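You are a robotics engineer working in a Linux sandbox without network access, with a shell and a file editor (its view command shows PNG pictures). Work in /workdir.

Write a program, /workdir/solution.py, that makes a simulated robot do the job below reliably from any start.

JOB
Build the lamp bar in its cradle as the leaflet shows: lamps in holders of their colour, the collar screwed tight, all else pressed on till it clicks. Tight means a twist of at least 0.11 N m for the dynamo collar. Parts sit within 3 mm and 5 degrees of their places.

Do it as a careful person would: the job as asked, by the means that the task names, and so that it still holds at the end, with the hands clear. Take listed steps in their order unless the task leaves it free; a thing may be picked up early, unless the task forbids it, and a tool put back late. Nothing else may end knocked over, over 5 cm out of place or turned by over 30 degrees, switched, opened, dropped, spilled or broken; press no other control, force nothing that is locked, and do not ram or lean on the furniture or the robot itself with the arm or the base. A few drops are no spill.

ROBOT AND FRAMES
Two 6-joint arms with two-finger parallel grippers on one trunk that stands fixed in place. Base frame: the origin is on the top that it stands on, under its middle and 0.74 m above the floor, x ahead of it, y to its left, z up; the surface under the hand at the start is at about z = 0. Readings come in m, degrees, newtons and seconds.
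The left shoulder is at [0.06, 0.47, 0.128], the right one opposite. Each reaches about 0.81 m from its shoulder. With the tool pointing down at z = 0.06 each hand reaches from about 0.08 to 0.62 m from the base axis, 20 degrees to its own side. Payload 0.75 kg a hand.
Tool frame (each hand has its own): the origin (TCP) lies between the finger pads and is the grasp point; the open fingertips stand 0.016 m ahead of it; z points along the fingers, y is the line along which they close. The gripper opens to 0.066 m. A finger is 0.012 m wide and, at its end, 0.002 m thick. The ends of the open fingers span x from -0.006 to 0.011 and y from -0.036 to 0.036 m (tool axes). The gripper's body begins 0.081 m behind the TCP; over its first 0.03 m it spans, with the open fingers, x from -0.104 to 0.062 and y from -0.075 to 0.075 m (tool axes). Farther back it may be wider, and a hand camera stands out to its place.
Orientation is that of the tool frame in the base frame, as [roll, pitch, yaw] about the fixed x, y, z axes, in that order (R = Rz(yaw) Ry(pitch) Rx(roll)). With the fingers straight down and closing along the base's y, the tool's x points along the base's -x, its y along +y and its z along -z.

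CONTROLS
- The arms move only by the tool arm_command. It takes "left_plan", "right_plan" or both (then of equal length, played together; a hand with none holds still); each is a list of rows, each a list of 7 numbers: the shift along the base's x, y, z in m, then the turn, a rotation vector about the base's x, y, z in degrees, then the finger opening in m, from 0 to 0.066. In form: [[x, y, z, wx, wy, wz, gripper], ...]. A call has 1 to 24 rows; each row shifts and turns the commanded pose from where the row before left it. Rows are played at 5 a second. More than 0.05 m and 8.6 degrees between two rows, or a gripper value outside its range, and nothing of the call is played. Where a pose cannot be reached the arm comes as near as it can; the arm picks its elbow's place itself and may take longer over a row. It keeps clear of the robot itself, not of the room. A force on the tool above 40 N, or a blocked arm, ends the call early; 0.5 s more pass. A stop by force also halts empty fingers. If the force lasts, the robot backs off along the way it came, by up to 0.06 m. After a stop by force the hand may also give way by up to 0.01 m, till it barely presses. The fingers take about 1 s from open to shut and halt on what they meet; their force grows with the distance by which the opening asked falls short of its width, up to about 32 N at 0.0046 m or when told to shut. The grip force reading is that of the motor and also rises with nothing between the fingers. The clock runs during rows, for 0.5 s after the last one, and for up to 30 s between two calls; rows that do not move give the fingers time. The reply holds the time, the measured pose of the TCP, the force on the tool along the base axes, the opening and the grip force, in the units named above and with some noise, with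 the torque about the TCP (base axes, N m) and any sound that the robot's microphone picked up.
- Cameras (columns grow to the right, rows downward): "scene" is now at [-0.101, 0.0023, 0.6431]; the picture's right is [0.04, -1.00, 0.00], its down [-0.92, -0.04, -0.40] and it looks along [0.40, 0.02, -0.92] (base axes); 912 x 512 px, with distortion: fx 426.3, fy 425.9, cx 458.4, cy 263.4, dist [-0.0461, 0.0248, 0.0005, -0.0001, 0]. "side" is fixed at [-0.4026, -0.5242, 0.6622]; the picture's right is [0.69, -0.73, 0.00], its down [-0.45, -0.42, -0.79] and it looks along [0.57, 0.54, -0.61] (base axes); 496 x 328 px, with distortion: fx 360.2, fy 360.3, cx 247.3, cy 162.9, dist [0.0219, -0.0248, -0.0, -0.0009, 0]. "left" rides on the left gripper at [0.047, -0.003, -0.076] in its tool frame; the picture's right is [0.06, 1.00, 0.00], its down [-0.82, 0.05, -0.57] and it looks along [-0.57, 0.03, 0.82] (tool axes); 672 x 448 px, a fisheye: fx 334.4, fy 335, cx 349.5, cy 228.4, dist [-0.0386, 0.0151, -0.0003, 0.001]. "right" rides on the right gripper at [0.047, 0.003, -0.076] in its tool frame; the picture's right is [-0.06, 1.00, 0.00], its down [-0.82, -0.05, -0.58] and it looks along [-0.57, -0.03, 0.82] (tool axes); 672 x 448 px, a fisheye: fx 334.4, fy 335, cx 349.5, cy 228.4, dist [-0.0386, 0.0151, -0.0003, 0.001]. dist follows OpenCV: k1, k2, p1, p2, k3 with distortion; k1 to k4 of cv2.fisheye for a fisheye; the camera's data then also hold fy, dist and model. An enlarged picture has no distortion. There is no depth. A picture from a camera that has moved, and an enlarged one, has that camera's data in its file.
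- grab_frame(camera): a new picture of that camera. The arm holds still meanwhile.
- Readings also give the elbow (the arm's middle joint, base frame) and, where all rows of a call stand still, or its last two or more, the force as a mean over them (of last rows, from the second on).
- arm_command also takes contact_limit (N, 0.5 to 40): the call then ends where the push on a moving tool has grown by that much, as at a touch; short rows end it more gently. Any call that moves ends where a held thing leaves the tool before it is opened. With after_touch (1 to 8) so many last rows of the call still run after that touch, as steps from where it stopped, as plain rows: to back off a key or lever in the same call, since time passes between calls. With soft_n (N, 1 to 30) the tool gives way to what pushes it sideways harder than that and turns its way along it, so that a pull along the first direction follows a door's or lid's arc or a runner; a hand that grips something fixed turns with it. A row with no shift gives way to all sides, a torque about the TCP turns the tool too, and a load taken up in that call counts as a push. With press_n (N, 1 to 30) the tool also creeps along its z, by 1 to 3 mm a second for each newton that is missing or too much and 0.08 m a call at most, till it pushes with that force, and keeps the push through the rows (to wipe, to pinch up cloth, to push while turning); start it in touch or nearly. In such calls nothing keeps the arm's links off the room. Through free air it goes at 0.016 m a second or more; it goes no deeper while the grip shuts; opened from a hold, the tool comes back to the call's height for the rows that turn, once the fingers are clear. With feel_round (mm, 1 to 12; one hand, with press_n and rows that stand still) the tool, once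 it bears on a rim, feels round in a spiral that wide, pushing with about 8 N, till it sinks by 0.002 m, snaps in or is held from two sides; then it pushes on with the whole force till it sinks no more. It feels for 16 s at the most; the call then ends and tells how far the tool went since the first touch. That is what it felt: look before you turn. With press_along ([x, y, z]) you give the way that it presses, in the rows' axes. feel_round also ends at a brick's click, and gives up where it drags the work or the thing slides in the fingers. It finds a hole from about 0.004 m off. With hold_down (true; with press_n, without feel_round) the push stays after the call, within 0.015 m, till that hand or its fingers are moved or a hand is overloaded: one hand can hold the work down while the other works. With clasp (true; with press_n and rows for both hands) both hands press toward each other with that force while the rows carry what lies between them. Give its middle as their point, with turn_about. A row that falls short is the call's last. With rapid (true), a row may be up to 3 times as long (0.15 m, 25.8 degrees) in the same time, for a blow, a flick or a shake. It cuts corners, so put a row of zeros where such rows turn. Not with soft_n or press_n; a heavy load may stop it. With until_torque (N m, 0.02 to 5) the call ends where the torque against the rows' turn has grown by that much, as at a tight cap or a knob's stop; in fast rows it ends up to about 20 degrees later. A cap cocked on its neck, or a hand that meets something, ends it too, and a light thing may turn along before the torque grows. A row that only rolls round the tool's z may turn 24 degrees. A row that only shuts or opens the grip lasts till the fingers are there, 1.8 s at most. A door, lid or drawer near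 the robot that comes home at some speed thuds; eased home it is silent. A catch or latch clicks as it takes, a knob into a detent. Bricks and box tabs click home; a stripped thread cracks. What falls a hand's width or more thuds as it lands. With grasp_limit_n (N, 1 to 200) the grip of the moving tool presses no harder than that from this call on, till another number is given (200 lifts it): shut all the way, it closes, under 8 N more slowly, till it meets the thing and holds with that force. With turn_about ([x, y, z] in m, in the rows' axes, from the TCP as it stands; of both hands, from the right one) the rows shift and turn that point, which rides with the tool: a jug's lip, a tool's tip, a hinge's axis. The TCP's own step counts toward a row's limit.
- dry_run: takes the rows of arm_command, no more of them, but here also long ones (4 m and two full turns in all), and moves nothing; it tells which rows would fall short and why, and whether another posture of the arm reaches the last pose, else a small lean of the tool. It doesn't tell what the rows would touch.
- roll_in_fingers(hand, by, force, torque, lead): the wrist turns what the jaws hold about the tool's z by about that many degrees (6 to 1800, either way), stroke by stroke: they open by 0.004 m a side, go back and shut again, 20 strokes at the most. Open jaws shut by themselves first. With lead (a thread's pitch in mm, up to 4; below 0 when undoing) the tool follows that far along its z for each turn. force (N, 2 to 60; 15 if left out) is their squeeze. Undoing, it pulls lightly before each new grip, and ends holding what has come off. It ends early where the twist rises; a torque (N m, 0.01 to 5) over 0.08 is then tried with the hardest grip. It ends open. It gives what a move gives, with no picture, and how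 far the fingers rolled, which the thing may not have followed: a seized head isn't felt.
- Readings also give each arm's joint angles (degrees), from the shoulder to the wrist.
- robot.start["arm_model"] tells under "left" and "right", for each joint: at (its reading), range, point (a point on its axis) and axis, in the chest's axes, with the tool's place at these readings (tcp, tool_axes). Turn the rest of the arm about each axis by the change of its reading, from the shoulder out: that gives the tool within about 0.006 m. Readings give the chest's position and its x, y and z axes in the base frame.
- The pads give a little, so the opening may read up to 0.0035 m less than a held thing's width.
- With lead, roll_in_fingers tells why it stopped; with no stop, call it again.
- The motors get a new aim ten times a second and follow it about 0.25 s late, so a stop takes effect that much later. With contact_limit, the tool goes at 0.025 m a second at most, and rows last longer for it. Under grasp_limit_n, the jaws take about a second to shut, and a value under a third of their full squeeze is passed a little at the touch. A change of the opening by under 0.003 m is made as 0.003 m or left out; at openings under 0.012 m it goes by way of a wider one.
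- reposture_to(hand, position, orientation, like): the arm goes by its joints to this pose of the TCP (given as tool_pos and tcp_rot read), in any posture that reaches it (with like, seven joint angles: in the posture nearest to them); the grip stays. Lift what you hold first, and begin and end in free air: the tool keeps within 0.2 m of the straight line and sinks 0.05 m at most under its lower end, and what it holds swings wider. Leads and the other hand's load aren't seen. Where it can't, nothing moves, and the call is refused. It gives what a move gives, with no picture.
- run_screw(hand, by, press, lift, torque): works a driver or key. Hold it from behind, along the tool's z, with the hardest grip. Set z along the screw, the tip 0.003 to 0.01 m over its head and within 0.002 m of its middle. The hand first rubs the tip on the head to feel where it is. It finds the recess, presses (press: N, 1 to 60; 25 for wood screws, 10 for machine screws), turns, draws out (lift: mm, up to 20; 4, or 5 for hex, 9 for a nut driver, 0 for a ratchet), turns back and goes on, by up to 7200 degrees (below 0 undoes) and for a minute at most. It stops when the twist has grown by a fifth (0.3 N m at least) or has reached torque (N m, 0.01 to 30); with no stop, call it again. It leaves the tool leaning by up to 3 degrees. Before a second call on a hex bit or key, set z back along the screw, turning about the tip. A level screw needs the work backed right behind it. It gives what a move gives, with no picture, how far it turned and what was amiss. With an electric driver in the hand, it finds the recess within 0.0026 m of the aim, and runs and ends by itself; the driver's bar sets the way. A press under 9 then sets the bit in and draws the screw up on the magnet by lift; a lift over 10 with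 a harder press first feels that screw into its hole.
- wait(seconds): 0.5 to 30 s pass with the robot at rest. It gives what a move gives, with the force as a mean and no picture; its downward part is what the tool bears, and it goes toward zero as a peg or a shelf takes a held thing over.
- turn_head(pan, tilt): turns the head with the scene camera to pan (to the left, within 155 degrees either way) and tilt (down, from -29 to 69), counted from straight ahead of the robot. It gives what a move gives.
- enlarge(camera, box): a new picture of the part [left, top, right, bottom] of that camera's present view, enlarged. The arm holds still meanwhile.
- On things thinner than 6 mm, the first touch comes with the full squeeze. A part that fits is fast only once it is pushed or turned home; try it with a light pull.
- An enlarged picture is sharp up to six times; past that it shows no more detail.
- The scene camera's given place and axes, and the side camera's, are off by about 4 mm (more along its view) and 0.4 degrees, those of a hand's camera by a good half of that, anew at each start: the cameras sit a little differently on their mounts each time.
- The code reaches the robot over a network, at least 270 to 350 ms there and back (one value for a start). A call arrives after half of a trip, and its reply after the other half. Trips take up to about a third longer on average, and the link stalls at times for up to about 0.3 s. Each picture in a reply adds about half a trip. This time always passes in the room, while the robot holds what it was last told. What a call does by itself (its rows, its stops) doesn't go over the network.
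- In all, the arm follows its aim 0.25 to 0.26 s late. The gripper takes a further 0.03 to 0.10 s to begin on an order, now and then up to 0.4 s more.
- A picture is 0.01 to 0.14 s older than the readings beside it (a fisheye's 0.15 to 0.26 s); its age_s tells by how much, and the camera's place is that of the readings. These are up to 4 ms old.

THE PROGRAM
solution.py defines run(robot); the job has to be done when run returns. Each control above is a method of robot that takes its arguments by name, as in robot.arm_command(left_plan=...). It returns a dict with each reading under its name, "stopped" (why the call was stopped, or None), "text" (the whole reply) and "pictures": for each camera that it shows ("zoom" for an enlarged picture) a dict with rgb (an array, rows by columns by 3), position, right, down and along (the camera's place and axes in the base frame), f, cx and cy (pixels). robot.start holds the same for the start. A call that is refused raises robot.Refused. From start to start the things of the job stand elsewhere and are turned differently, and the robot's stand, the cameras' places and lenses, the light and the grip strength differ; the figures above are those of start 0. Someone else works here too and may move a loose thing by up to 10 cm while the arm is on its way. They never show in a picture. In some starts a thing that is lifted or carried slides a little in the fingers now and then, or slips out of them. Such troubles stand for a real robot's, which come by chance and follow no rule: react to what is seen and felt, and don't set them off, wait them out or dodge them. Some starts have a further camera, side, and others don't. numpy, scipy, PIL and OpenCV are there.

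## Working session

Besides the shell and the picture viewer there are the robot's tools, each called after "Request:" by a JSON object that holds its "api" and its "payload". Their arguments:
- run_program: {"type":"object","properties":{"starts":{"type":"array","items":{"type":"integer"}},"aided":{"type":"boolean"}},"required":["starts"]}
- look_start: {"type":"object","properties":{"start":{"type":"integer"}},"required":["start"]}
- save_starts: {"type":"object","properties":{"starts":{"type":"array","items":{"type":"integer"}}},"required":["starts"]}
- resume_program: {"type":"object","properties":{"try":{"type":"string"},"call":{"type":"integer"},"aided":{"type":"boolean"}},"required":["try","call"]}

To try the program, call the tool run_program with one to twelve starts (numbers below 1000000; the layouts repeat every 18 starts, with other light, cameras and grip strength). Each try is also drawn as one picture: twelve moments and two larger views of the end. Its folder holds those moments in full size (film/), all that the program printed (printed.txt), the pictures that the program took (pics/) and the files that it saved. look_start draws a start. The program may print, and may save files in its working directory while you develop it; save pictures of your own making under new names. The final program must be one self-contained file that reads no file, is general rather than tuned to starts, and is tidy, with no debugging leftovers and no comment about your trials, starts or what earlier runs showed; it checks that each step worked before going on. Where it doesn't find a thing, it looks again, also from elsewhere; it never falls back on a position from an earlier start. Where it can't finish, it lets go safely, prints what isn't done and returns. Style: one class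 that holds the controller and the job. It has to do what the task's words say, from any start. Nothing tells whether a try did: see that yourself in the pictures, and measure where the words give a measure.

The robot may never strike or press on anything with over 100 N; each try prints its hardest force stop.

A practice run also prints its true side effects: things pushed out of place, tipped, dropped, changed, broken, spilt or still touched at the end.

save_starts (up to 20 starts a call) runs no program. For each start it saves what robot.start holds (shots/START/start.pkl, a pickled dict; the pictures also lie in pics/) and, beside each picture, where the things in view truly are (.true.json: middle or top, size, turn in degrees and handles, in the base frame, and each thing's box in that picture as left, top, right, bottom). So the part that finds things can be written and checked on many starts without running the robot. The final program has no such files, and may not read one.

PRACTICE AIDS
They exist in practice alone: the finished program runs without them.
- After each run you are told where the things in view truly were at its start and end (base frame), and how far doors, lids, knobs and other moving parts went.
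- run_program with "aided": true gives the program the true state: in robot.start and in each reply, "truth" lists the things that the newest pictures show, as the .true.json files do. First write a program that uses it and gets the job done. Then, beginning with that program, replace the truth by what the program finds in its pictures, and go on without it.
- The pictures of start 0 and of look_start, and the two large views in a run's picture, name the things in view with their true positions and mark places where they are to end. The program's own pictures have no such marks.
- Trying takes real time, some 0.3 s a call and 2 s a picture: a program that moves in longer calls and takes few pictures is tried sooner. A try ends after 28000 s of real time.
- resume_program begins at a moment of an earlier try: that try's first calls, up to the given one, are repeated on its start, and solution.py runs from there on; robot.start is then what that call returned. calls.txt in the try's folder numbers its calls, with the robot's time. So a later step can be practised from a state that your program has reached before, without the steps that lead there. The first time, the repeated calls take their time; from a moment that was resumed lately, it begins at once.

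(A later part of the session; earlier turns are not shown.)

```bash
cd /workdir; python3 -c "
import cv2, numpy as np, glob
f=sorted(glob.glob('runs/004_start0/pics/*zoom.png'))
ims=[cv2.imread(x) for x in f]
ims=[np.uint8(255*(i/255.)**0.6) for i in ims]
g=lambda I:np.vstack([np.hstack([I[0],I[1]]),np.hstack([I[2],I[3]])])
cv2.imwrite('/tmp/a.png',g(ims[:4]))
"; cat runs/004_start0/pics/*zoom.json
```

```text
{"position": [-0.0872, 0.0001, 0.6566], "right": [0.0008, -1.0, 0.0], "down": [-0.8192, -0.0007, -0.5735], "along": [0.5735, 0.0005, -0.8192], "f": 1129.6, "cx": 438.0, "cy": 236.6, "age_s": 0.042}{"position": [-0.0872, 0.0001, 0.6566], "right": [0.0008, -1.0, 0.0], "down": [-0.8192, -0.0007, -0.5735], "along": [0.5735, 0.0005, -0.8192], "f": 2536.5, "cx": 709.5, "cy": 211.5, "age_s": 0.048}{"position": [-0.0872, 0.0001, 0.6566], "right": [0.0008, -1.0, 0.0], "down": [-0.8192, -0.0007, -0.5735], "along": [0.5735, 0.0005, -0.8192], "f": 1129.6, "cx": 438.0, "cy": 236.6, "age_s": 0.044}{"position": [-0.0872, 0.0001, 0.6566], "right": [0.0008, -1.0, 0.0], "down": [-0.8192, -0.0007, -0.5735], "along": [0.5735, 0.0005, -0.8192], "f": 2536.5, "cx": 709.5, "cy": 211.5, "age_s": 0.047}
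```

View /tmp/a.png

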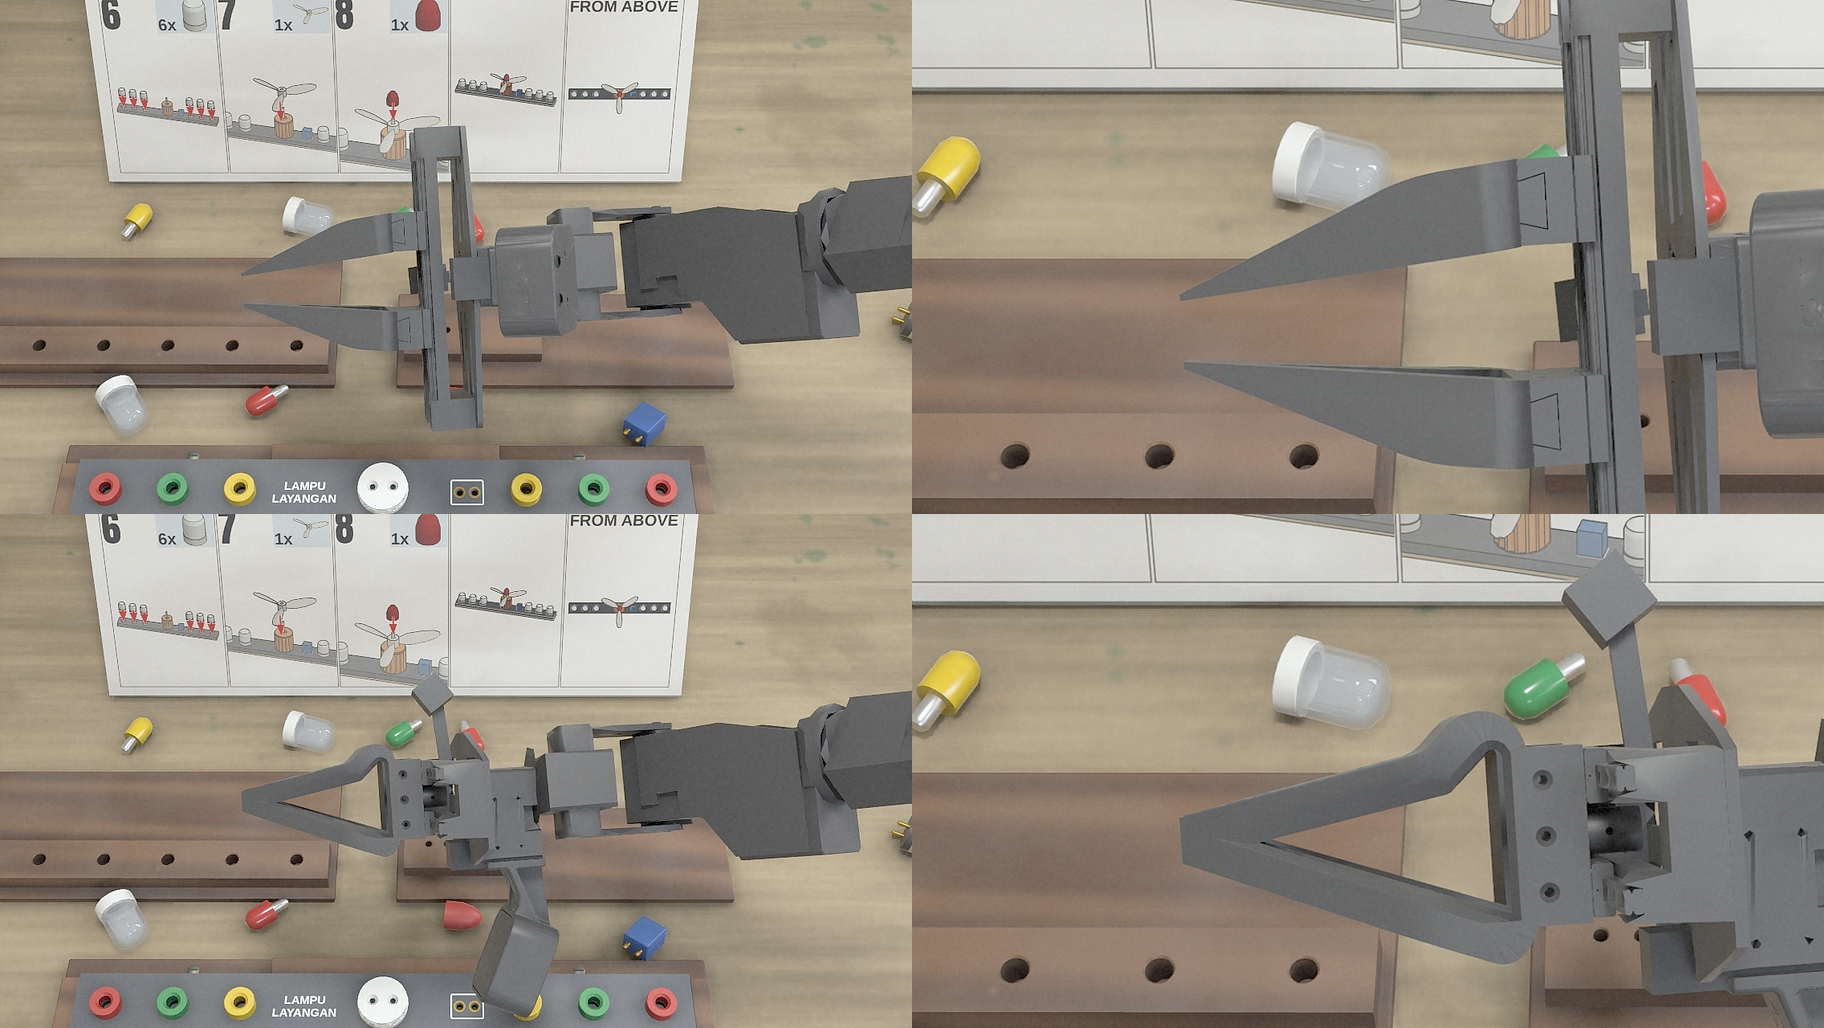

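```bash
mkdir -p /workdir/dev && cd /workdir/dev && cat > base.py <<'EOF'
import numpy as np, cv2, json, pickle, sys, os
from scipy.spatial.transform import Rotation as Rot
np.set_printoptions(precision=4, suppress=True, linewidth=170)
UP=np.array([0,0,1.])
SIGN={'left':-1,'right':1}
SH={'left':np.array([0.06,0.47,0.128]),'right':np.array([0.06,-0.47,0.128])}
L1=np.hypot(0.3,0.06); A1=np.arctan2(0.06,0.3); L2=0.3; L3=0.1997
M=np.array([[0,0,1],[0,1,0],[-1,0,0.]])
LIM=np.radians([[-175,175],[-104,70],[2,178],[-175,175],[-105,126],[-175,175]])
def rot(ax,a):
    v=np.zeros(3); v[ax]=a; return Rot.from_rotvec(v).as_matrix()
def rv(v): return Rot.from_rotvec(v).as_matrix()
def logr(R): return Rot.from_matrix(R).as_rotvec()
def unit(v): return np.asarray(v,float)/np.linalg.norm(v)
def fk(h,q):
    s=SIGN[h]
    R1=rot(2,s*q[0]); e=SH[h]+R1@rot(1,q[1]+A1)@(L1*UP)
    R3=R1@rot(1,q[1]+q[2]-np.pi/2); w=e+R3[:,0]*L2
    R=R3@rot(0,s*q[3])@rot(1,q[4])@rot(0,s*q[5])@M
    return w+R[:,2]*L3,R
def ik(h,p,R):
    s=SIGN[h]; w=p-R[:,2]*L3-SH[h]; r=np.hypot(w[0],w[1]); d=np.linalg.norm(w)
    if d>L1+L2-1e-3 or d<0.05: return []
    psi=np.arctan2(w[1],w[0]); a=np.arctan2(r,w[2])-np.arccos((L1*L1+d*d-L2*L2)/(2*L1*d))
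    b=np.arctan2(r-L1*np.sin(a),w[2]-L1*np.cos(a))
    W=(rot(2,psi)@rot(1,b-np.pi/2)).T@R@M.T
    out=[]
    for f in (1,-1):
        q5=f*np.arccos(np.clip(W[0,0],-1,1))
        q=np.array([s*psi,a-A1,b-a+A1,s*np.arctan2(f*W[1,0],-f*W[2,0]),q5,s*np.arctan2(f*W[0,1],f*W[0,2])])
        if np.all(q>LIM[:,0]) and np.all(q<LIM[:,1]): out.append(q)
    return out
def tool(az,tilt):
    """tool whose +x side faces azimuth az; tilt>0: camera side down"""
    x=np.array([np.cos(az),np.sin(az),0]); R=np.column_stack([x,np.cross(-UP,x),-UP])
    return R@rot(1,-tilt)
def rd(r,h):
    return np.array(r[h+'_tool_pos']),Rot.from_euler('xyz',r[h+'_tcp_rot'],degrees=True).as_matrix()
def rq(r,h): return np.radians(np.delete(r[h+'_joint angles'],2))
def repost(robot,h,p,R,q=None):
    kw={} if q is None else dict(like=[float(x) for x in np.insert(np.degrees(q),2,0)])
    return robot.reposture_to(hand=h,position=[float(x) for x in p],orientation=[float(x) for x in Rot.from_matrix(R).as_euler('xyz',degrees=True)],**kw)
class Cam:
    def __init__(s,d,rgb=None):
        s.p=np.array(d['position'],float); U,_,V=np.linalg.svd(np.array([d['right'],d['down'],d['along']],float).T); s.R=U@V
        s.f=np.array([d['f'],d.get('fy',d['f'])]); s.c=np.array([d['cx'],d['cy']]); s.k=d.get('dist'); s.model=d.get('model')
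        s.rgb=d.get('rgb') if rgb is None else rgb
    def loc(s,X):
        x=X[...,:2]/X[...,2:]
        if s.model=='fisheye':
            r=np.linalg.norm(X[...,:2],axis=-1,keepdims=True)+1e-12; t=np.arctan2(r,X[...,2:]); k=s.k; t2=t*t
            x=X[...,:2]/r*t*(1+t2*(k[0]+t2*(k[1]+t2*(k[2]+t2*k[3]))))
        elif s.model=='radial':
            k=s.k; r2=(x*x).sum(-1,keepdims=True); a,b=x[...,:1],x[...,1:]
            x=x*(1+r2*(k[0]+r2*(k[1]+r2*k[4])))+np.concatenate([2*k[2]*a*b+k[3]*(r2+2*a*a),k[2]*(r2+2*b*b)+2*k[3]*a*b],-1)
        return x*s.f+s.c
    def proj(s,X): return s.loc((np.asarray(X,float)-s.p)@s.R)
    def ray(s,uv):
        uv=np.asarray(uv,float).reshape(-1,1,2); K=np.array([[s.f[0],0,s.c[0]],[0,s.f[1],s.c[1]],[0,0,1]])
        if s.model=='fisheye': x=cv2.fisheye.undistortPoints(uv,K,np.array(s.k))
        elif s.model=='radial': x=cv2.undistortPoints(uv,K,np.array(s.k))
        else: x=(uv-s.c)/s.f
        x=x.reshape(-1,2); d=np.c_[x,np.ones(len(x))]@s.R.T
        return d/np.linalg.norm(d,axis=1,keepdims=True)
    def onz(s,uv,z):
        d=s.ray(uv); return s.p+d*((z-s.p[2])/d[:,2])[:,None]
def load(f):
    return Cam(json.load(open(f[:-4]+'.json')),cv2.imread(f)[...,::-1].copy())
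def save(f,rgb): cv2.imwrite(f,np.ascontiguousarray(rgb[...,::-1]))
def grid(ims,n,f='/tmp/a.png',sc=1):
    H=max(i.shape[0] for i in ims);W=max(i.shape[1] for i in ims)
    o=np.zeros((H*((len(ims)+n-1)//n),W*n,3),np.uint8)
    for k,i in enumerate(ims): o[k//n*H:k//n*H+i.shape[0],k%n*W:k%n*W+i.shape[1]]=i
    save(f,cv2.resize(o,None,fx=sc,fy=sc,interpolation=cv2.INTER_AREA if sc<1 else cv2.INTER_CUBIC) if sc!=1 else o)
EOF
python3 -c "
from base import *
for s in (0,5,9):
  d=pickle.load(open(f'../shots/{s}/start.pkl','rb'))
  for h in SIGN:
    q=np.radians(np.delete(d['arm_model'][h]['at'],2)); p,R=fk(h,q); p0,R0=rd(d,h)
    print(h,(p-p0)*1000,np.degrees(logr(R@R0.T)),[np.degrees(x-q) for x in ik(h,p,R)])
    c=Cam(d['pictures'][h]); print('  ',R0.T@(c.p-p0),np.degrees(logr(R0.T@c.R)))
R=tool(0,0.5);print(R)
"
cd /workdir; cat > solution.py <<'EOF'
import sys; sys.path.insert(0,'/workdir/dev')
from base import *
def run(robot):
    log=[]
    r = robot.arm_command(left_plan=[[-0.01,0.04,0.0,0,0,0,0.066]]*6, right_plan=[[-0.01,-0.04,0.0,0,0,0,0.066]]*6)
    r = robot.turn_head(pan=0, tilt=58)
    p = Cam(robot.grab_frame(camera='scene')['pictures']['scene'])
    for X in ([0.22,0.2,0],[0.22,-0.05,0]):
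        u,v=p.proj(X); robot.enlarge(camera='scene', box=[int(u-140),int(v-79),int(u+140),int(v+79)])
    rng=np.random.default_rng(0)
    for h in ('left','right'):
        home=rd(r,h); n=0; q0=rq(r,h)
        while n<20:
            R=tool(rng.uniform(-np.pi,np.pi),np.radians(rng.choice([0,-40,-20,20])))
            look=R@np.array([-0.57,0,0.82])
            P=np.array([rng.uniform(0.17,0.25),rng.uniform(-0.05,0.2) if h=='left' else rng.uniform(-0.1,0.1),0.0])
            z=rng.uniform(0.10,0.15)
            P=P+look*(z/look[2])*rng.uniform(0.5,1)*np.array([1,1,0])+z*UP
            w=P-R[:,2]*0.2
            if not(0.13<P[0]<0.3 and 0.12<w[0]<0.33): continue
            qs=[q for q in ik(h,P,R) if abs(q[4])>0.3 and abs(q[3])<1.8 and abs(q[5])<2.8]
            if not qs: continue
            try:
                cur=rd(r,h)
                if n: r=robot.arm_command(**{h+'_plan':[[0,0,0.04,0,0,0,0.066]]*2})
                r=repost(robot,h,P+0.08*UP,R,qs[0])
                r=robot.arm_command(**{h+'_plan':[[0,0,-0.02,0,0,0,0.066]]*4+[[0,0,0,0,0,0,0.066]]*3})
            except robot.Refused as e:
                print('refused',e); continue
            n+=1
            pic=robot.grab_frame(camera=h)['pictures'][h]
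            pp,RR=rd(r,h)
            print(h,n,np.degrees(qs[0]).round(),(pp-P)*1000,np.degrees(rq(r,h)-qs[0]).round(1),r['stopped'],r[h+'_force'])
            log.append(dict(h=h,P=P,R=R,q=qs[0],r={k:v for k,v in r.items() if k!='pictures'},pic=pic))
        for ax in range(3):
            p0=rd(r,h)[0]; out=[]
            for st in [1]*5+[-1]*7:
                row=[0]*6+[0.066]; row[ax]=st*0.001
                r=robot.arm_command(**{h+'_plan':[row]}); out.append((rd(r,h)[0]-p0)*1000)
            print('axis',ax); print(np.array(out).T.round(1))
        r=robot.arm_command(**{h+'_plan':[[0,0,0.04,0,0,0,0.066]]*2})
        r=repost(robot,h,*home,q0)
    pickle.dump(log,open('log.pkl','wb'))
EOF
```

```text
left [ 0.6024 -0.5703 -0.1608] [ 0.0193  0.0875 -0.0244] [array([ 0., -0.,  0., -0., -0.,  0.])]
   [ 0.0467 -0.0029 -0.0762] [-28.0825 -26.483   83.6096]
right [ 0.2898  0.2292 -0.0782] [-0.0217  0.0369  0.0562] [array([ 0.,  0.,  0.,  0.,  0., -0.])]
   [ 0.0473  0.0021 -0.0758] [-26.8703 -28.6625  90.1786]
left [ 0.2059 -0.4875 -0.1206] [ 0.0213  0.0342 -0.0633] [array([ 0., -0.,  0.,  0., -0.,  0.])]
   [ 0.0468 -0.0032 -0.076 ] [-27.9977 -26.3806  83.5923]
right [ 0.168   0.5153 -0.1448] [-0.0389  0.0281  0.0497] [array([-0., -0.,  0., -0., -0.,  0.])]
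   [ 0.0468  0.0034 -0.0754] [-26.7469 -28.4831  90.1417]
left [ 0.3167 -0.1247  0.0793] [-0.0346  0.0763 -0.0209] [array([ 0.,  0., -0.,  0.,  0.,  0.])]
   [ 0.0473 -0.0029 -0.0763] [-28.0062 -26.3929  83.6268]
right [ 0.1983  0.4296 -0.1135] [-0.0092  0.0693  0.0094] [array([ 0.,  0., -0., -0.,  0.,  0.])]
   [ 0.0464  0.0027 -0.0756] [-26.7876 -28.51    90.2846]
[[ 0.8776  0.     -0.4794]
 [ 0.     -1.      0.    ]
 [-0.4794  0.     -0.8776]]
```

Request:
{"api": "run_program", "payload": {"starts": [0], "aided": true}}

```text
start 0: the program ran to its end; ended at 355 s after 248 calls; force stops 0; side effects: none; picture: runs/005_start0/film.png
truly, at the start (base frame, m): dynamo middle [0.286, -0.333, 0.012], turned -116.0 degrees; dynamo collar middle [0.322, -0.232, 0.021], turned 105.0 degrees; blinker block middle [0.218, -0.125, 0.012], turned 50.0 degrees; red lamp middle [0.377, -0.019, 0.007], turned -158.0 degrees; green lamp middle [0.383, 0.028, 0.007], turned -51.0 degrees; yellow lamp middle [0.305, 0.321, 0.013], turned 18.0 degrees; yellow lamp middle [0.379, 0.221, 0.007], turned 155.0 degrees; green lamp middle [0.319, 0.383, 0.007], turned -101.0 degrees; red lamp middle [0.239, 0.114, 0.007], turned -145.0 degrees; lamp lens middle [0.378, 0.094, 0.012], turned -107.0 degrees; lamp lens middle [0.144, 0.267, 0.012], turned 90.0 degrees; lamp lens middle [0.239, 0.441, 0.012], turned -38.0 degrees; lamp lens middle [0.256, 0.374, 0.012], turned -89.0 degrees; lamp lens middle [0.368, 0.437, 0.012], turned -124.0 degrees; lamp lens middle [0.23, 0.203, 0.012], turned 125.0 degrees; propeller middle [0.047, -0.3, 0.008], turned -71.0 degrees
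truly, at the end (base frame, m): dynamo middle [0.286, -0.333, 0.012], turned -116.0 degrees; dynamo collar middle [0.322, -0.232, 0.021], turned 105.0 degrees; blinker block middle [0.218, -0.125, 0.012], turned 50.0 degrees; red lamp middle [0.377, -0.019, 0.007], turned -158.0 degrees; green lamp middle [0.383, 0.028, 0.007], turned -51.0 degrees; yellow lamp middle [0.305, 0.321, 0.013], turned 18.0 degrees; yellow lamp middle [0.379, 0.221, 0.007], turned 155.0 degrees; green lamp middle [0.319, 0.383, 0.007], turned -101.0 degrees; red lamp middle [0.239, 0.114, 0.007], turned -145.0 degrees; lamp lens middle [0.378, 0.094, 0.012], turned -107.0 degrees; lamp lens middle [0.144, 0.267, 0.012], turned 90.0 degrees; lamp lens middle [0.239, 0.441, 0.012], turned -38.0 degrees; lamp lens middle [0.256, 0.374, 0.012], turned -89.0 degrees; lamp lens middle [0.368, 0.437, 0.012], turned -124.0 degrees; lamp lens middle [0.23, 0.203, 0.012], turned 125.0 degrees; propeller middle [0.047, -0.3, 0.008], turned -71.0 degrees
 -27.4472] [-0.3  1.8  1.6  0.1 -0.9  0. ] None [3.1, 8.6, -0.5]
right 7 [ 68.  29.  69.  14.  67. 136.] [ -1.6248   0.1621 -10.9561] [ 0.3  1.6 -0.7 -0.4  0.7  0.4] None [1.5, 4.1, 1.6]
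right 8 [ 56.   7. 108.  43.  45. 106.] [-1.233  -0.0014 -1.432 ] [ 0.2  0.3 -0.5 -0.9  0.6  1.1] None [0.6, 0.3, 3.0]
right 9 [ 75.  20.  85. -16.  86. -53.] [ 0.8705 -0.3138 -3.5474] [-0.2  0.6 -0.3  0.1  0.1 -0.4] None [0.5, 0.8, 1.6]
right 10 [ 56.  -3. 121.  39.  32. 120.] [-1.5549 -0.9993 -3.8893] [ 0.1  0.4  0.  -0.4  0.3  0.5] None [0.1, 0.8, 1.3]
refused it found no way there; nothing moved
right 11 [ 60.  35.  65.  35. 101.  61.] [ 2.212  -0.5658 -4.1525] [-0.2  0.8 -0.4 -0.1  0.3  0.3] None [0.7, 1.1, 0.9]
refused it found no way there; nothing moved
right 12 [ 73.  26.  73.   0.  81. 148.] [  1.2352  -1.9182 -10.6874] [-0.3  1.   0.5  0.1 -0.4 -0.3] None [1.6, 3.6, 0.9]
refused it found no way there; nothing moved
right 13 [  77.   15.   90.  -16.   61. -129.] [ 0.6682 -0.6914 -2.4959] [-0.2  0.6 -0.5  0.2  0.7 -0.6] None [0.2, 0.7, 2.2]
right 14 [ 74.  16.  92.   0.  72. -18.] [-0.7373  0.5726 -5.3555] [ 0.2  1.  -0.4 -0.2  0.3 -0.3] None [-0.6, 0.6, 2.3]
right 15 [77. 14. 94.  0. 72. 38.] [ 0.0833 -1.4232 -3.0156] [-0.1  0.4 -0.   0.   0.2 -0.1] None [0.0, 1.0, 2.2]
right 16 [  72.   33.   61.    0.   86. -159.] [ -1.417   -1.301  -17.5917] [ 0.1  2.  -0.1  0.1  0.3  0.4] None [3.1, 9.9, 0.3]
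right 17 [ 68.  21.  86.  26.  38. 139.] [-1.5627 -0.4369 -6.3404] [ 0.2  0.6 -0.1 -0.6  0.3  0.6] None [-0.2, 1.7, 2.3]
right 18 [ 63.  30.  74.  39.  58. 108.] [-0.7494 -1.3894 -7.8257] [ 0.1  0.6  0.2 -0.4 -0.   0.2] None [0.5, 0.9, 2.2]
right 19 [  67.   29.   66.    0.   85. -160.] [  0.8633  -4.0311 -18.0772] [-0.3  1.6  1.  -0.1 -0.1  0.2] None [3.1, 7.9, 0.2]
right 20 [  63.   24.   80.    0.   76. -112.] [-1.8792 -1.6296 -4.6068] [ 0.1  0.2  0.7  0.  -0.4 -0.3] None [0.6, 0.2, 2.0]
axis 0
[[ 0.   0.9  1.1  1.3  2.9  3.1  3.1  3.2  3.1  3.1  1.7  0.9]
 [ 0.  -0.7 -1.1 -1.4 -1.4 -1.5 -1.4 -1.4 -1.4 -1.4 -0.7 -0.4]
 [-1.6 -2.4 -3.5 -2.9 -3.2 -3.5 -3.5 -3.5 -3.6 -3.6 -3.7 -4.1]]
axis 1
[[-0.1 -0.3 -0.9 -1.  -1.7 -1.9 -1.9 -2.  -2.  -2.  -2.8 -3.1]
 [ 0.   0.   0.5  0.5  1.4  1.5  1.6  1.7  1.7  1.4  0.  -1.1]
 [-0.1 -0.2  0.1  0.2  0.2  0.2  0.3  0.2  0.2 -0.5 -2.7 -4.7]]
axis 2
[[-0.2 -0.6 -0.7 -0.7 -0.7 -0.6 -0.4 -0.1  0.4  0.4  0.9  0.4]
 [-0.4 -1.3 -1.7 -1.6 -1.9 -1.8 -1.6 -1.2  0.   0.1  0.7 -0.2]
 [ 0.   0.3  0.5  0.6  1.4  1.6  1.8  2.   2.1  2.   1.9 -0.2]]
```

```bash
cd /workdir; cat runs/005_start0/printed.txt | cut -c1-200
```

```text
refused it found no way there; nothing moved
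left 1 [53. 18. 98. 31. 90. 47.] [ 1.6989  1.2276 -3.2828] [-0.3  0.7 -0.2 -0.1  0.1  0. ] None [1.2, 0.3, 2.0]
left 2 [ 72.  24.  74. -14.  96. -46.] [ 2.2067 -0.7678 -5.0605] [-0.3  0.8 -0.3  0.  -0.2 -0.6] None [1.8, -1.3, 1.8]
left 3 [ 70.  15.  94. -14.  86. -40.] [-2.1961  0.7214 -1.9461] [ 0.3  0.2  0.2 -0.1 -0.  -0.2] None [-0.3, -0.6, 2.5]
left 4 [ 37. -22. 131.  20.  63. -71.] [ 0.0851  0.3303 -1.5744] [ 0.1  0.4 -0.2 -0.4  0.2  0.4] None [0.3, 0.3, 3.7]
left 5 [  73.   15.   91.   -9.   55. -155.] [ 1.9057  0.4037 -3.915 ] [-0.3  0.6 -0.3  0.2  0.2 -0.6] None [1.5, -0.6, 2.9]
left 6 [ 57. -32. 146.   9.  47. -25.] [ 4.47   -8.8756  3.8716] [ 0.7  2.5 -2.6 -0.9  0.8 -3. ] None [-1.1, -0.7, 2.0]
left 7 [ 57.  -4. 127.  50.  41.  94.] [-1.8378  0.7325 -3.2348] [ 0.2  0.4 -0.  -0.2  0.2  0.2] None [0.3, -0.8, 2.8]
left 8 [ 60.   8. 102.  17.  81.  54.] [ 3.0194 -0.0096  0.1289] [-0.3  0.6 -0.8 -0.3  0.7  0.4] None [0.6, -1.0, 2.1]
left 9 [ 46. -45. 146.  12.  62. -35.] [  4.3229 -13.6116 -18.9571] [ 1.9 10.8 -2.8 -0.  -0.3  3.3] None [1.0, -0.7, 1.7]
left 10 [ 67.   3. 111.  -0.  66. 109.] [ 0.9684  0.5478 -1.8353] [-0.3  0.5 -0.2  0.1  0.1 -0.2] None [0.3, -0.6, 3.3]
left 11 [ 66.  38.  50.  17. 102.  61.] [ -1.4161   0.3333 -19.7314] [ 0.2  2.   0.5 -0.2 -0.3  0. ] None [4.6, -11.3, 0.9]
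left 12 [ 69. -13. 120.  -0.  73.   5.] [ 1.1639  1.0409 -1.1765] [-0.3  0.3 -0.1  0.   0.2 -0.2] None [-0.1, -1.8, 2.8]
refused it found no way there; nothing moved
left 13 [ 76.  -6. 122.  -0.  64.  51.] [ 0.4829  1.7681 -0.2345] [-0.4 -0.1  0.2  0.3  0.2 -0.7] None [0.7, -1.2, 2.4]
left 14 [ 73.   2. 104.  -0.  74.   5.] [-1.2851  1.7608 -3.006 ] [0.1 0.3 0.2 0.  0.2 0.1] None [-0.9, -1.6, 2.3]
left 15 [66. 16. 90. 15. 87. 49.] [-1.0168  0.5917 -2.6962] [ 0.1  0.5 -0.  -0.1  0.1  0. ] None [0.1, -0.7, 1.8]
left 16 [  72.    9.   97.  -11.   58. -146.] [ 0.5466  1.5689 -3.1231] [-0.2  0.3  0.3  0.1 -0.1 -0.3] None [0.5, -0.1, 2.1]
left 17 [ 66.  11.  94. -16.  87. -51.] [-0.6862 -0.1664 -0.9351] [ 0.1  0.3 -0.1 -0.1  0.2 -0.5] None [0.3, -1.2, 2.3]
left 18 [ 69.  38.  55.  12. 103.  38.] [  2.1228  -0.6218 -14.7011] [-0.2  2.3 -0.9 -0.   0.5  0.5] None [3.8, -7.5, 1.5]
left 19 [57. 16. 96. 21. 70. 82.] [-2.1304  2.6097 -3.2204] [ 0.2  0.2  0.3 -0.5  0.2  0.3] None [0.7, -1.4, 2.8]
left 20 [69. 33. 62. 18. 95. 61.] [  1.732    1.1502 -14.0263] [-0.2  1.8 -0.  -0.   0.2  0.1] None [3.7, -8.0, 1.2]
axis 0
[[ 0.   0.   0.1  0.3  0.4  0.5  0.6  0.3  0.6  0.6 -0.1 -0.8]
 [ 0.1  0.2  0.4  0.6  0.9  0.9  0.8  0.8  0.3  0.3 -0.5 -0.7]
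 [ 0.   0.   0.1  0.2  0.4  0.6  0.7  0.8  0.9  0.9  0.9  0.3]]
axis 1
[[-0.4 -1.  -1.7 -1.8 -2.4 -2.4 -2.6 -2.5 -2.2 -2.2 -1.6 -1.6]
 [ 0.3  1.9  3.4  3.5  4.9  5.   5.4  5.   4.5  4.4  2.8  2.6]
 [-0.9 -3.6 -3.9 -3.8 -4.  -3.9 -3.6 -2.3 -0.4 -0.2  2.8  3. ]]
axis 2
[[ 0.1  0.1  0.4  0.2  0.1  0.1  0.2  0.2  0.5  0.8  0.7  0.8]
 [-0.9 -1.  -2.  -1.7 -1.1 -1.3 -2.  -2.3 -2.9 -4.  -4.  -4.6]
 [ 2.1  2.1  3.2  3.3  4.7  4.8  4.8  4.7  4.3  3.9  3.7  3.5]]
right 1 [  78.   44.   47.  -16.   76. -128.] [  0.5821  -1.6161 -22.6133] [-0.2  2.3 -0.1  0.3 -0.1 -0.4] None [3.4, 9.0, 0.3]
right 2 [ 61.  -8. 126.  36.  29. 127.] [-0.9954  0.2572 -0.994 ] [ 0.1  0.4 -0.4 -0.6  0.5  0.7] None [0.5, 0.9, 2.7]
right 3 [ 53.  11. 102.  41.  77.  70.] [-1.0695 -0.7588 -5.2427] [ 0.2  0.6  0.2 -0.3 -0.2  0.1] None [0.6, 0.3, 2.6]
right 4 [  69.   40.   51.    0.   89. -110.] [  0.4138  -4.8622 -19.3009] [-0.3  1.4  1.2  0.2 -0.3  0. ] None [4.7, 9.9, 1.5]
right 5 [ 72.  14.  92. -21.  73. -87.] [ 0.2575 -0.1202 -2.9379] [-0.   0.7 -0.3  0.2  0.3 -0.3] None [0.4, 0.3, 3.2]
right 6 [ 73.  45.  45.  13.  74. 140.] [  1.606   -4.3838 -27.4472] [-0.3  1.8  1.6  0.1 -0.9  0. ] None [3.1, 8.6, -0.5]
right 7 [ 68.  29.  69.  14.  67. 136.] [ -1.6248   0.1621 -10.9561] [ 0.3  1.6 -0.7 -0.4  0.7  0.4] None [1.5, 4.1, 1.6]
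right 8 [ 56.   7. 108.  43.  45. 106.] [-1.233  -0.0014 -1.432 ] [ 0.2  0.3 -0.5 -0.9  0.6  1.1] None [0.6, 0.3, 3.0]
right 9 [ 75.  20.  85. -16.  86. -53.] [ 0.8705 -0.3138 -3.5474] [-0.2  0.6 -0.3  0.1  0.1 -0.4] None [0.5, 0.8, 1.6]
right 10 [ 56.  -3. 121.  39.  32. 120.] [-1.5549 -0.9993 -3.8893] [ 0.1  0.4  0.  -0.4  0.3  0.5] None [0.1, 0.8, 1.3]
refused it found no way there; nothing moved
right 11 [ 60.  35.  65.  35. 101.  61.] [ 2.212  -0.5658 -4.1525] [-0.2  0.8 -0.4 -0.1  0.3  0.3] None [0.7, 1.1, 0.9]
refused it found no way there; nothing moved
right 12 [ 73.  26.  73.   0.  81. 148.] [  1.2352  -1.9182 -10.6874] [-0.3  1.   0.5  0.1 -0.4 -0.3] None [1.6, 3.6, 0.9]
refused it found no way there; nothing moved
right 13 [  77.   15.   90.  -16.   61. -129.] [ 0.6682 -0.6914 -2.4959] [-0.2  0.6 -0.5  0.2  0.7 -0.6] None [0.2, 0.7, 2.2]
right 14 [ 74.  16.  92.   0.  72. -18.] [-0.7373  0.5726 -5.3555] [ 0.2  1.  -0.4 -0.2  0.3 -0.3] None [-0.6, 0.6, 2.3]
right 15 [77. 14. 94.  0. 72. 38.] [ 0.0833 -1.4232 -3.0156] [-0.1  0.4 -0.   0.   0.2 -0.1] None [0.0, 1.0, 2.2]
right 16 [  72.   33.   61.    0.   86. -159.] [ -1.417   -1.301  -17.5917] [ 0.1  2.  -0.1  0.1  0.3  0.4] None [3.1, 9.9, 0.3]
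right 17 [ 68.  21.  86.  26.  38. 139.] [-1.5627 -0.4369 -6.3404] [ 0.2  0.6 -0.1 -0.6  0.3  0.6] None [-0.2, 1.7, 2.3]
right 18 [ 63.  30.  74.  39.  58. 108.] [-0.7494 -1.3894 -7.8257] [ 0.1  0.6  0.2 -0.4 -0.   0.2] None [0.5, 0.9, 2.2]
right 19 [  67.   29.   66.    0.   85. -160.] [  0.8633  -4.0311 -18.0772] [-0.3  1.6  1.  -0.1 -0.1  0.2] None [3.1, 7.9, 0.2]
right 20 [  63.   24.   80.    0.   76. -112.] [-1.8792 -1.6296 -4.6068] [ 0.1  0.2  0.7  0.  -0.4 -0.3] None [0.6, 0.2, 2.0]
axis 0
[[ 0.   0.9  1.1  1.3  2.9  3.1  3.1  3.2  3.1  3.1  1.7  0.9]
 [ 0.  -0.7 -1.1 -1.4 -1.4 -1.5 -1.4 -1.4 -1.4 -1.4 -0.7 -0.4]
 [-1.6 -2.4 -3.5 -2.9 -3.2 -3.5 -3.5 -3.5 -3.6 -3.6 -3.7 -4.1]]
axis 1
[[-0.1 -0.3 -0.9 -1.  -1.7 -1.9 -1.9 -2.  -2.  -2.  -2.8 -3.1]
 [ 0.   0.   0.5  0.5  1.4  1.5  1.6  1.7  1.7  1.4  0.  -1.1]
 [-0.1 -0.2  0.1  0.2  0.2  0.2  0.3  0.2  0.2 -0.5 -2.7 -4.7]]
axis 2
[[-0.2 -0.6 -0.7 -0.7 -0.7 -0.6 -0.4 -0.1  0.4  0.4  0.9  0.4]
 [-0.4 -1.3 -1.7 -1.6 -1.9 -1.8 -1.6 -1.2  0.   0.1  0.7 -0.2]
 [ 0.   0.3  0.5  0.6  1.4  1.6  1.8  2.   2.1  2.   1.9 -0.2]]
```

```bash
cd /workdir/dev; python3 -c "
from base import *
L=pickle.load(open('../runs/005_start0/log.pkl','rb'))
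ims=[]
for k in (0,3,7,21,27,33):
    c=Cam(L[k]['pic']); im=c.rgb.copy()
    for y in (-0.165,-0.125,-0.085,0,0.085,0.125,0.165):
        u=c.proj([0.163,0.02+y,0.027]); cv2.circle(im,tuple(int(x) for x in u),2,(255,0,255),-1)
    ims.append(im)
grid(ims,3,sc=0.9)
"; ls ../runs/005_start0/pics | head -20
```

```text
000_left.json
000_left.png
000_right.json
000_right.png
000_scene.json
000_scene.png
000_side.json
000_side.png
003_scene.json
003_scene.png
004_zoom.json
004_zoom.png
005_zoom.json
005_zoom.png
010_left.json
010_left.png
015_left.json
015_left.png
020_left.json
020_left.png
```

View /tmp/a.png

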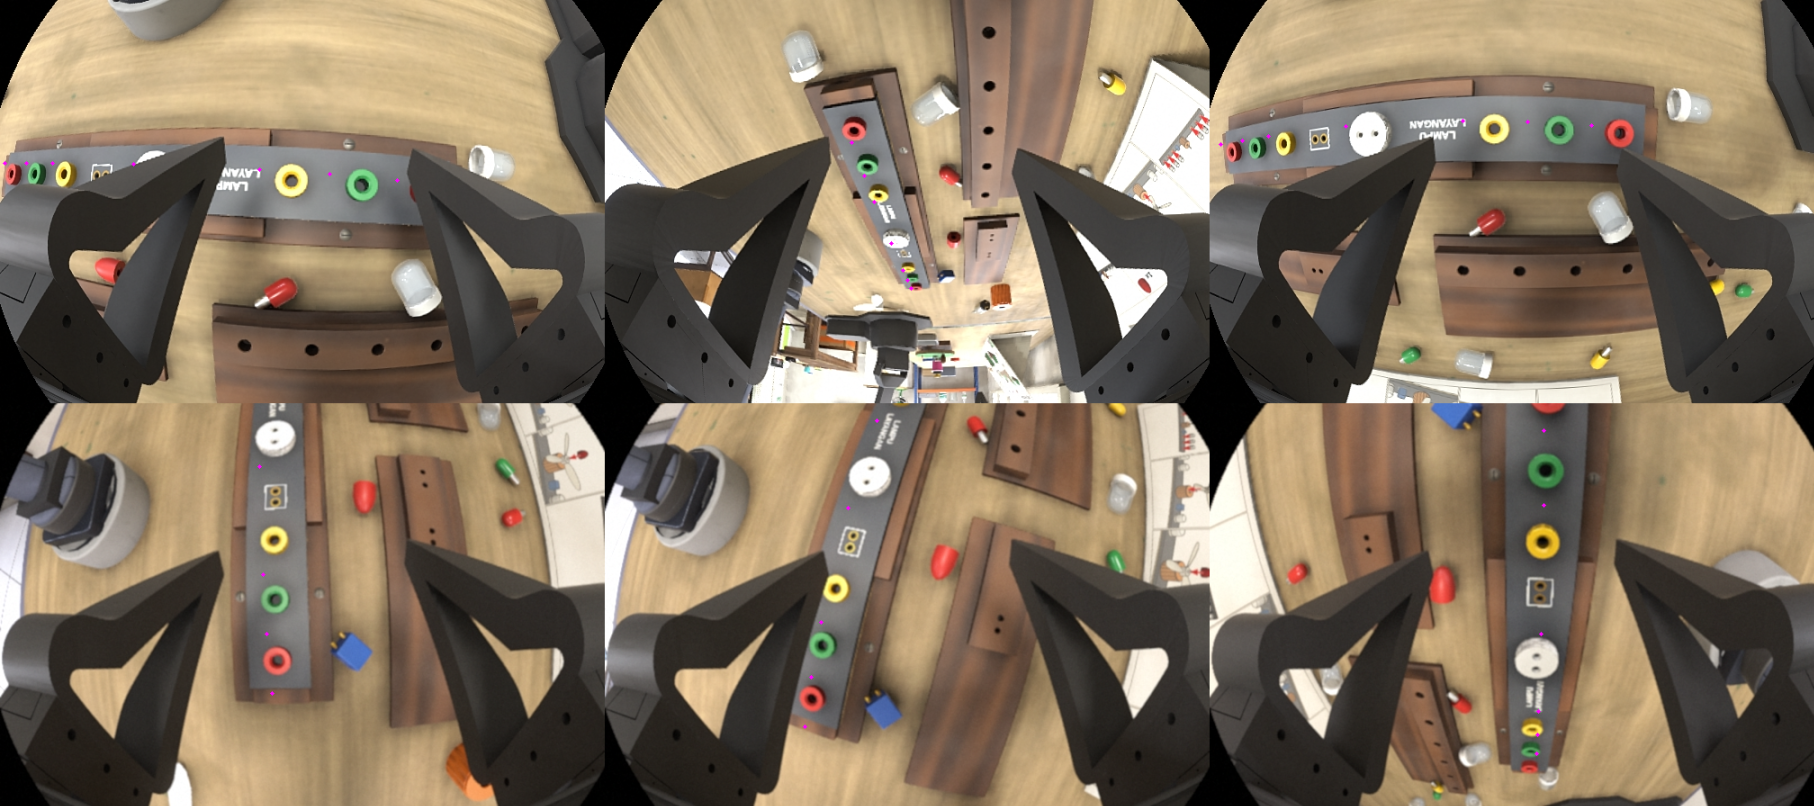

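```bash
cd /workdir/dev; python3 -c "
from base import *
import glob
f=sorted(glob.glob('../runs/003_start0/pics/*zoom.png'))
C=[load(x) for x in f[4:]]
def P(name,k,u,v,z):
    print(name,z,(C[k].onz([u%912,v%514],z/1000)[0]*1000).round(1))
for n,u,v in (('red',216,205),('green',364,205),('yel',512,205)): P(n,0,u,v,28)
P('boss',0,827,205,31);P('boss',1,1321,206,31)
for n,u,v in (('yel',349,715),('green',498,715),('red',648,716)): P(n,2,u,v,28)
P('blk',2,219,726,22)
for u,v in ((157,146),(136,289)):P('board',0,u,v,22)
for u,v in ((713,657),(727,800)):P('board',2,u,v,22)
for u,v in ((133,117),(92,363)):P('base',0,u,v,6)
for u,v in ((744,627),(772,874)):P('base',2,u,v,6)
for u,v in ((1074,114),(1578,115),(1060,298),(1059,337),(1582,300),(1583,340)):P('side',1,u,v,18)
for u,v in ((119,155),(97,289)):P('end',0,u,v,18)
for u,v in ((752,666),(767,800)):P('end',2,u,v,18)
P('screw',0,385,335,6);P('screw',0,407,140,6);P('screw',2,479,846,6)
for u,v in ((1001,570),(935,851)):P('rackbase',3,u,v,6)
for u,v in ((141,55),(127,340)):P('rackbase',4,u,v,6)
for u,v in ((955,722),(935,806),(1808,723),(1805,807)):P('rackblock',3,u,v,18)
for u in (1017,1160,1304,1448,1591,1735):P('hole',3,u,764,18)
for u,v in ((270,137),(265,340)):P('r2base',4,u,v,6)
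for u,v in ((1062,194),(1087,393)):P('r2base',5,u,v,6)
for u,v in ((283,163),(281,267),(588,163),(591,268)):P('r2block',4,u,v,16)
for u in (337,377,510,540):P('r2hole',4,u,215,16)
"

```

```text
red 28 [172.3 195.5  28. ]
green 28 [172.4 156.1  28. ]
yel 28 [172.4 116.6  28. ]
boss 31 [171.3  32.5  31. ]
boss 31 [171.2  32.5  31. ]
yel 28 [172.2 -51.5  28. ]
green 28 [172.3 -91.1  28. ]
red 28 [ 172.1 -131.    28. ]
blk 22 [171.6 -17.1  22. ]
board 22 [192.3 215.8  22. ]
board 22 [150.7 215.2  22. ]
board 22 [ 192.1 -151.5   22. ]
board 22 [ 150.6 -150.9   22. ]
base 6 [208.6 229.4   6. ]
base 6 [135.9 229.3   6. ]
base 6 [ 208.7 -165.     6. ]
base 6 [ 135.9 -164.6    6. ]
side 18 [204.2 101.7  18. ]
side 18 [204.1 -36.8  18. ]
side 18 [150.3 101.7  18. ]
side 18 [139.3 101.1  18. ]
side 18 [149.9 -36.6  18. ]
side 18 [138.7 -36.5  18. ]
end 18 [191.4 227.2  18. ]
end 18 [152.3 227.   18. ]
end 18 [ 191.2 -162.8   18. ]
end 18 [ 152.2 -162.5   18. ]
screw 6 [143.9 151.8   6. ]
screw 6 [201.6 151.7   6. ]
screw 6 [143.6 -86.9   6. ]
rackbase 6 [349.1 323.4   6. ]
rackbase 6 [250.8 323.2   6. ]
rackbase 6 [349.   66.7   6. ]
rackbase 6 [250.1  66.6   6. ]
rackblock 18 [287.2 320.3  18. ]
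rackblock 18 [259.  320.2  18. ]
rackblock 18 [287.2  71.3  18. ]
rackblock 18 [259.1  70.8  18. ]
hole 18 [273.  299.4  18. ]
hole 18 [273.1 258.1  18. ]
hole 18 [273.1 216.4  18. ]
hole 18 [273.2 174.8  18. ]
hole 18 [273.3 133.4  18. ]
hole 18 [273.3  91.8  18. ]
r2base 6 [319.4  26.7   6. ]
r2base 6 [250.2  27.    6. ]
r2base 6 [ 319.5 -190.8    6. ]
r2base 6 [ 250.9 -190.     6. ]
r2block 16 [303.9  22.3  16. ]
r2block 16 [268.6  22.4  16. ]
r2block 16 [304.  -67.3  16. ]
r2block 16 [268.4 -66.7  16. ]
r2hole 16 [286.1   6.4  16. ]
r2hole 16 [286.1  -5.2  16. ]
r2hole 16 [286.2 -43.9  16. ]
r2hole 16 [286.2 -52.6  16. ]
```

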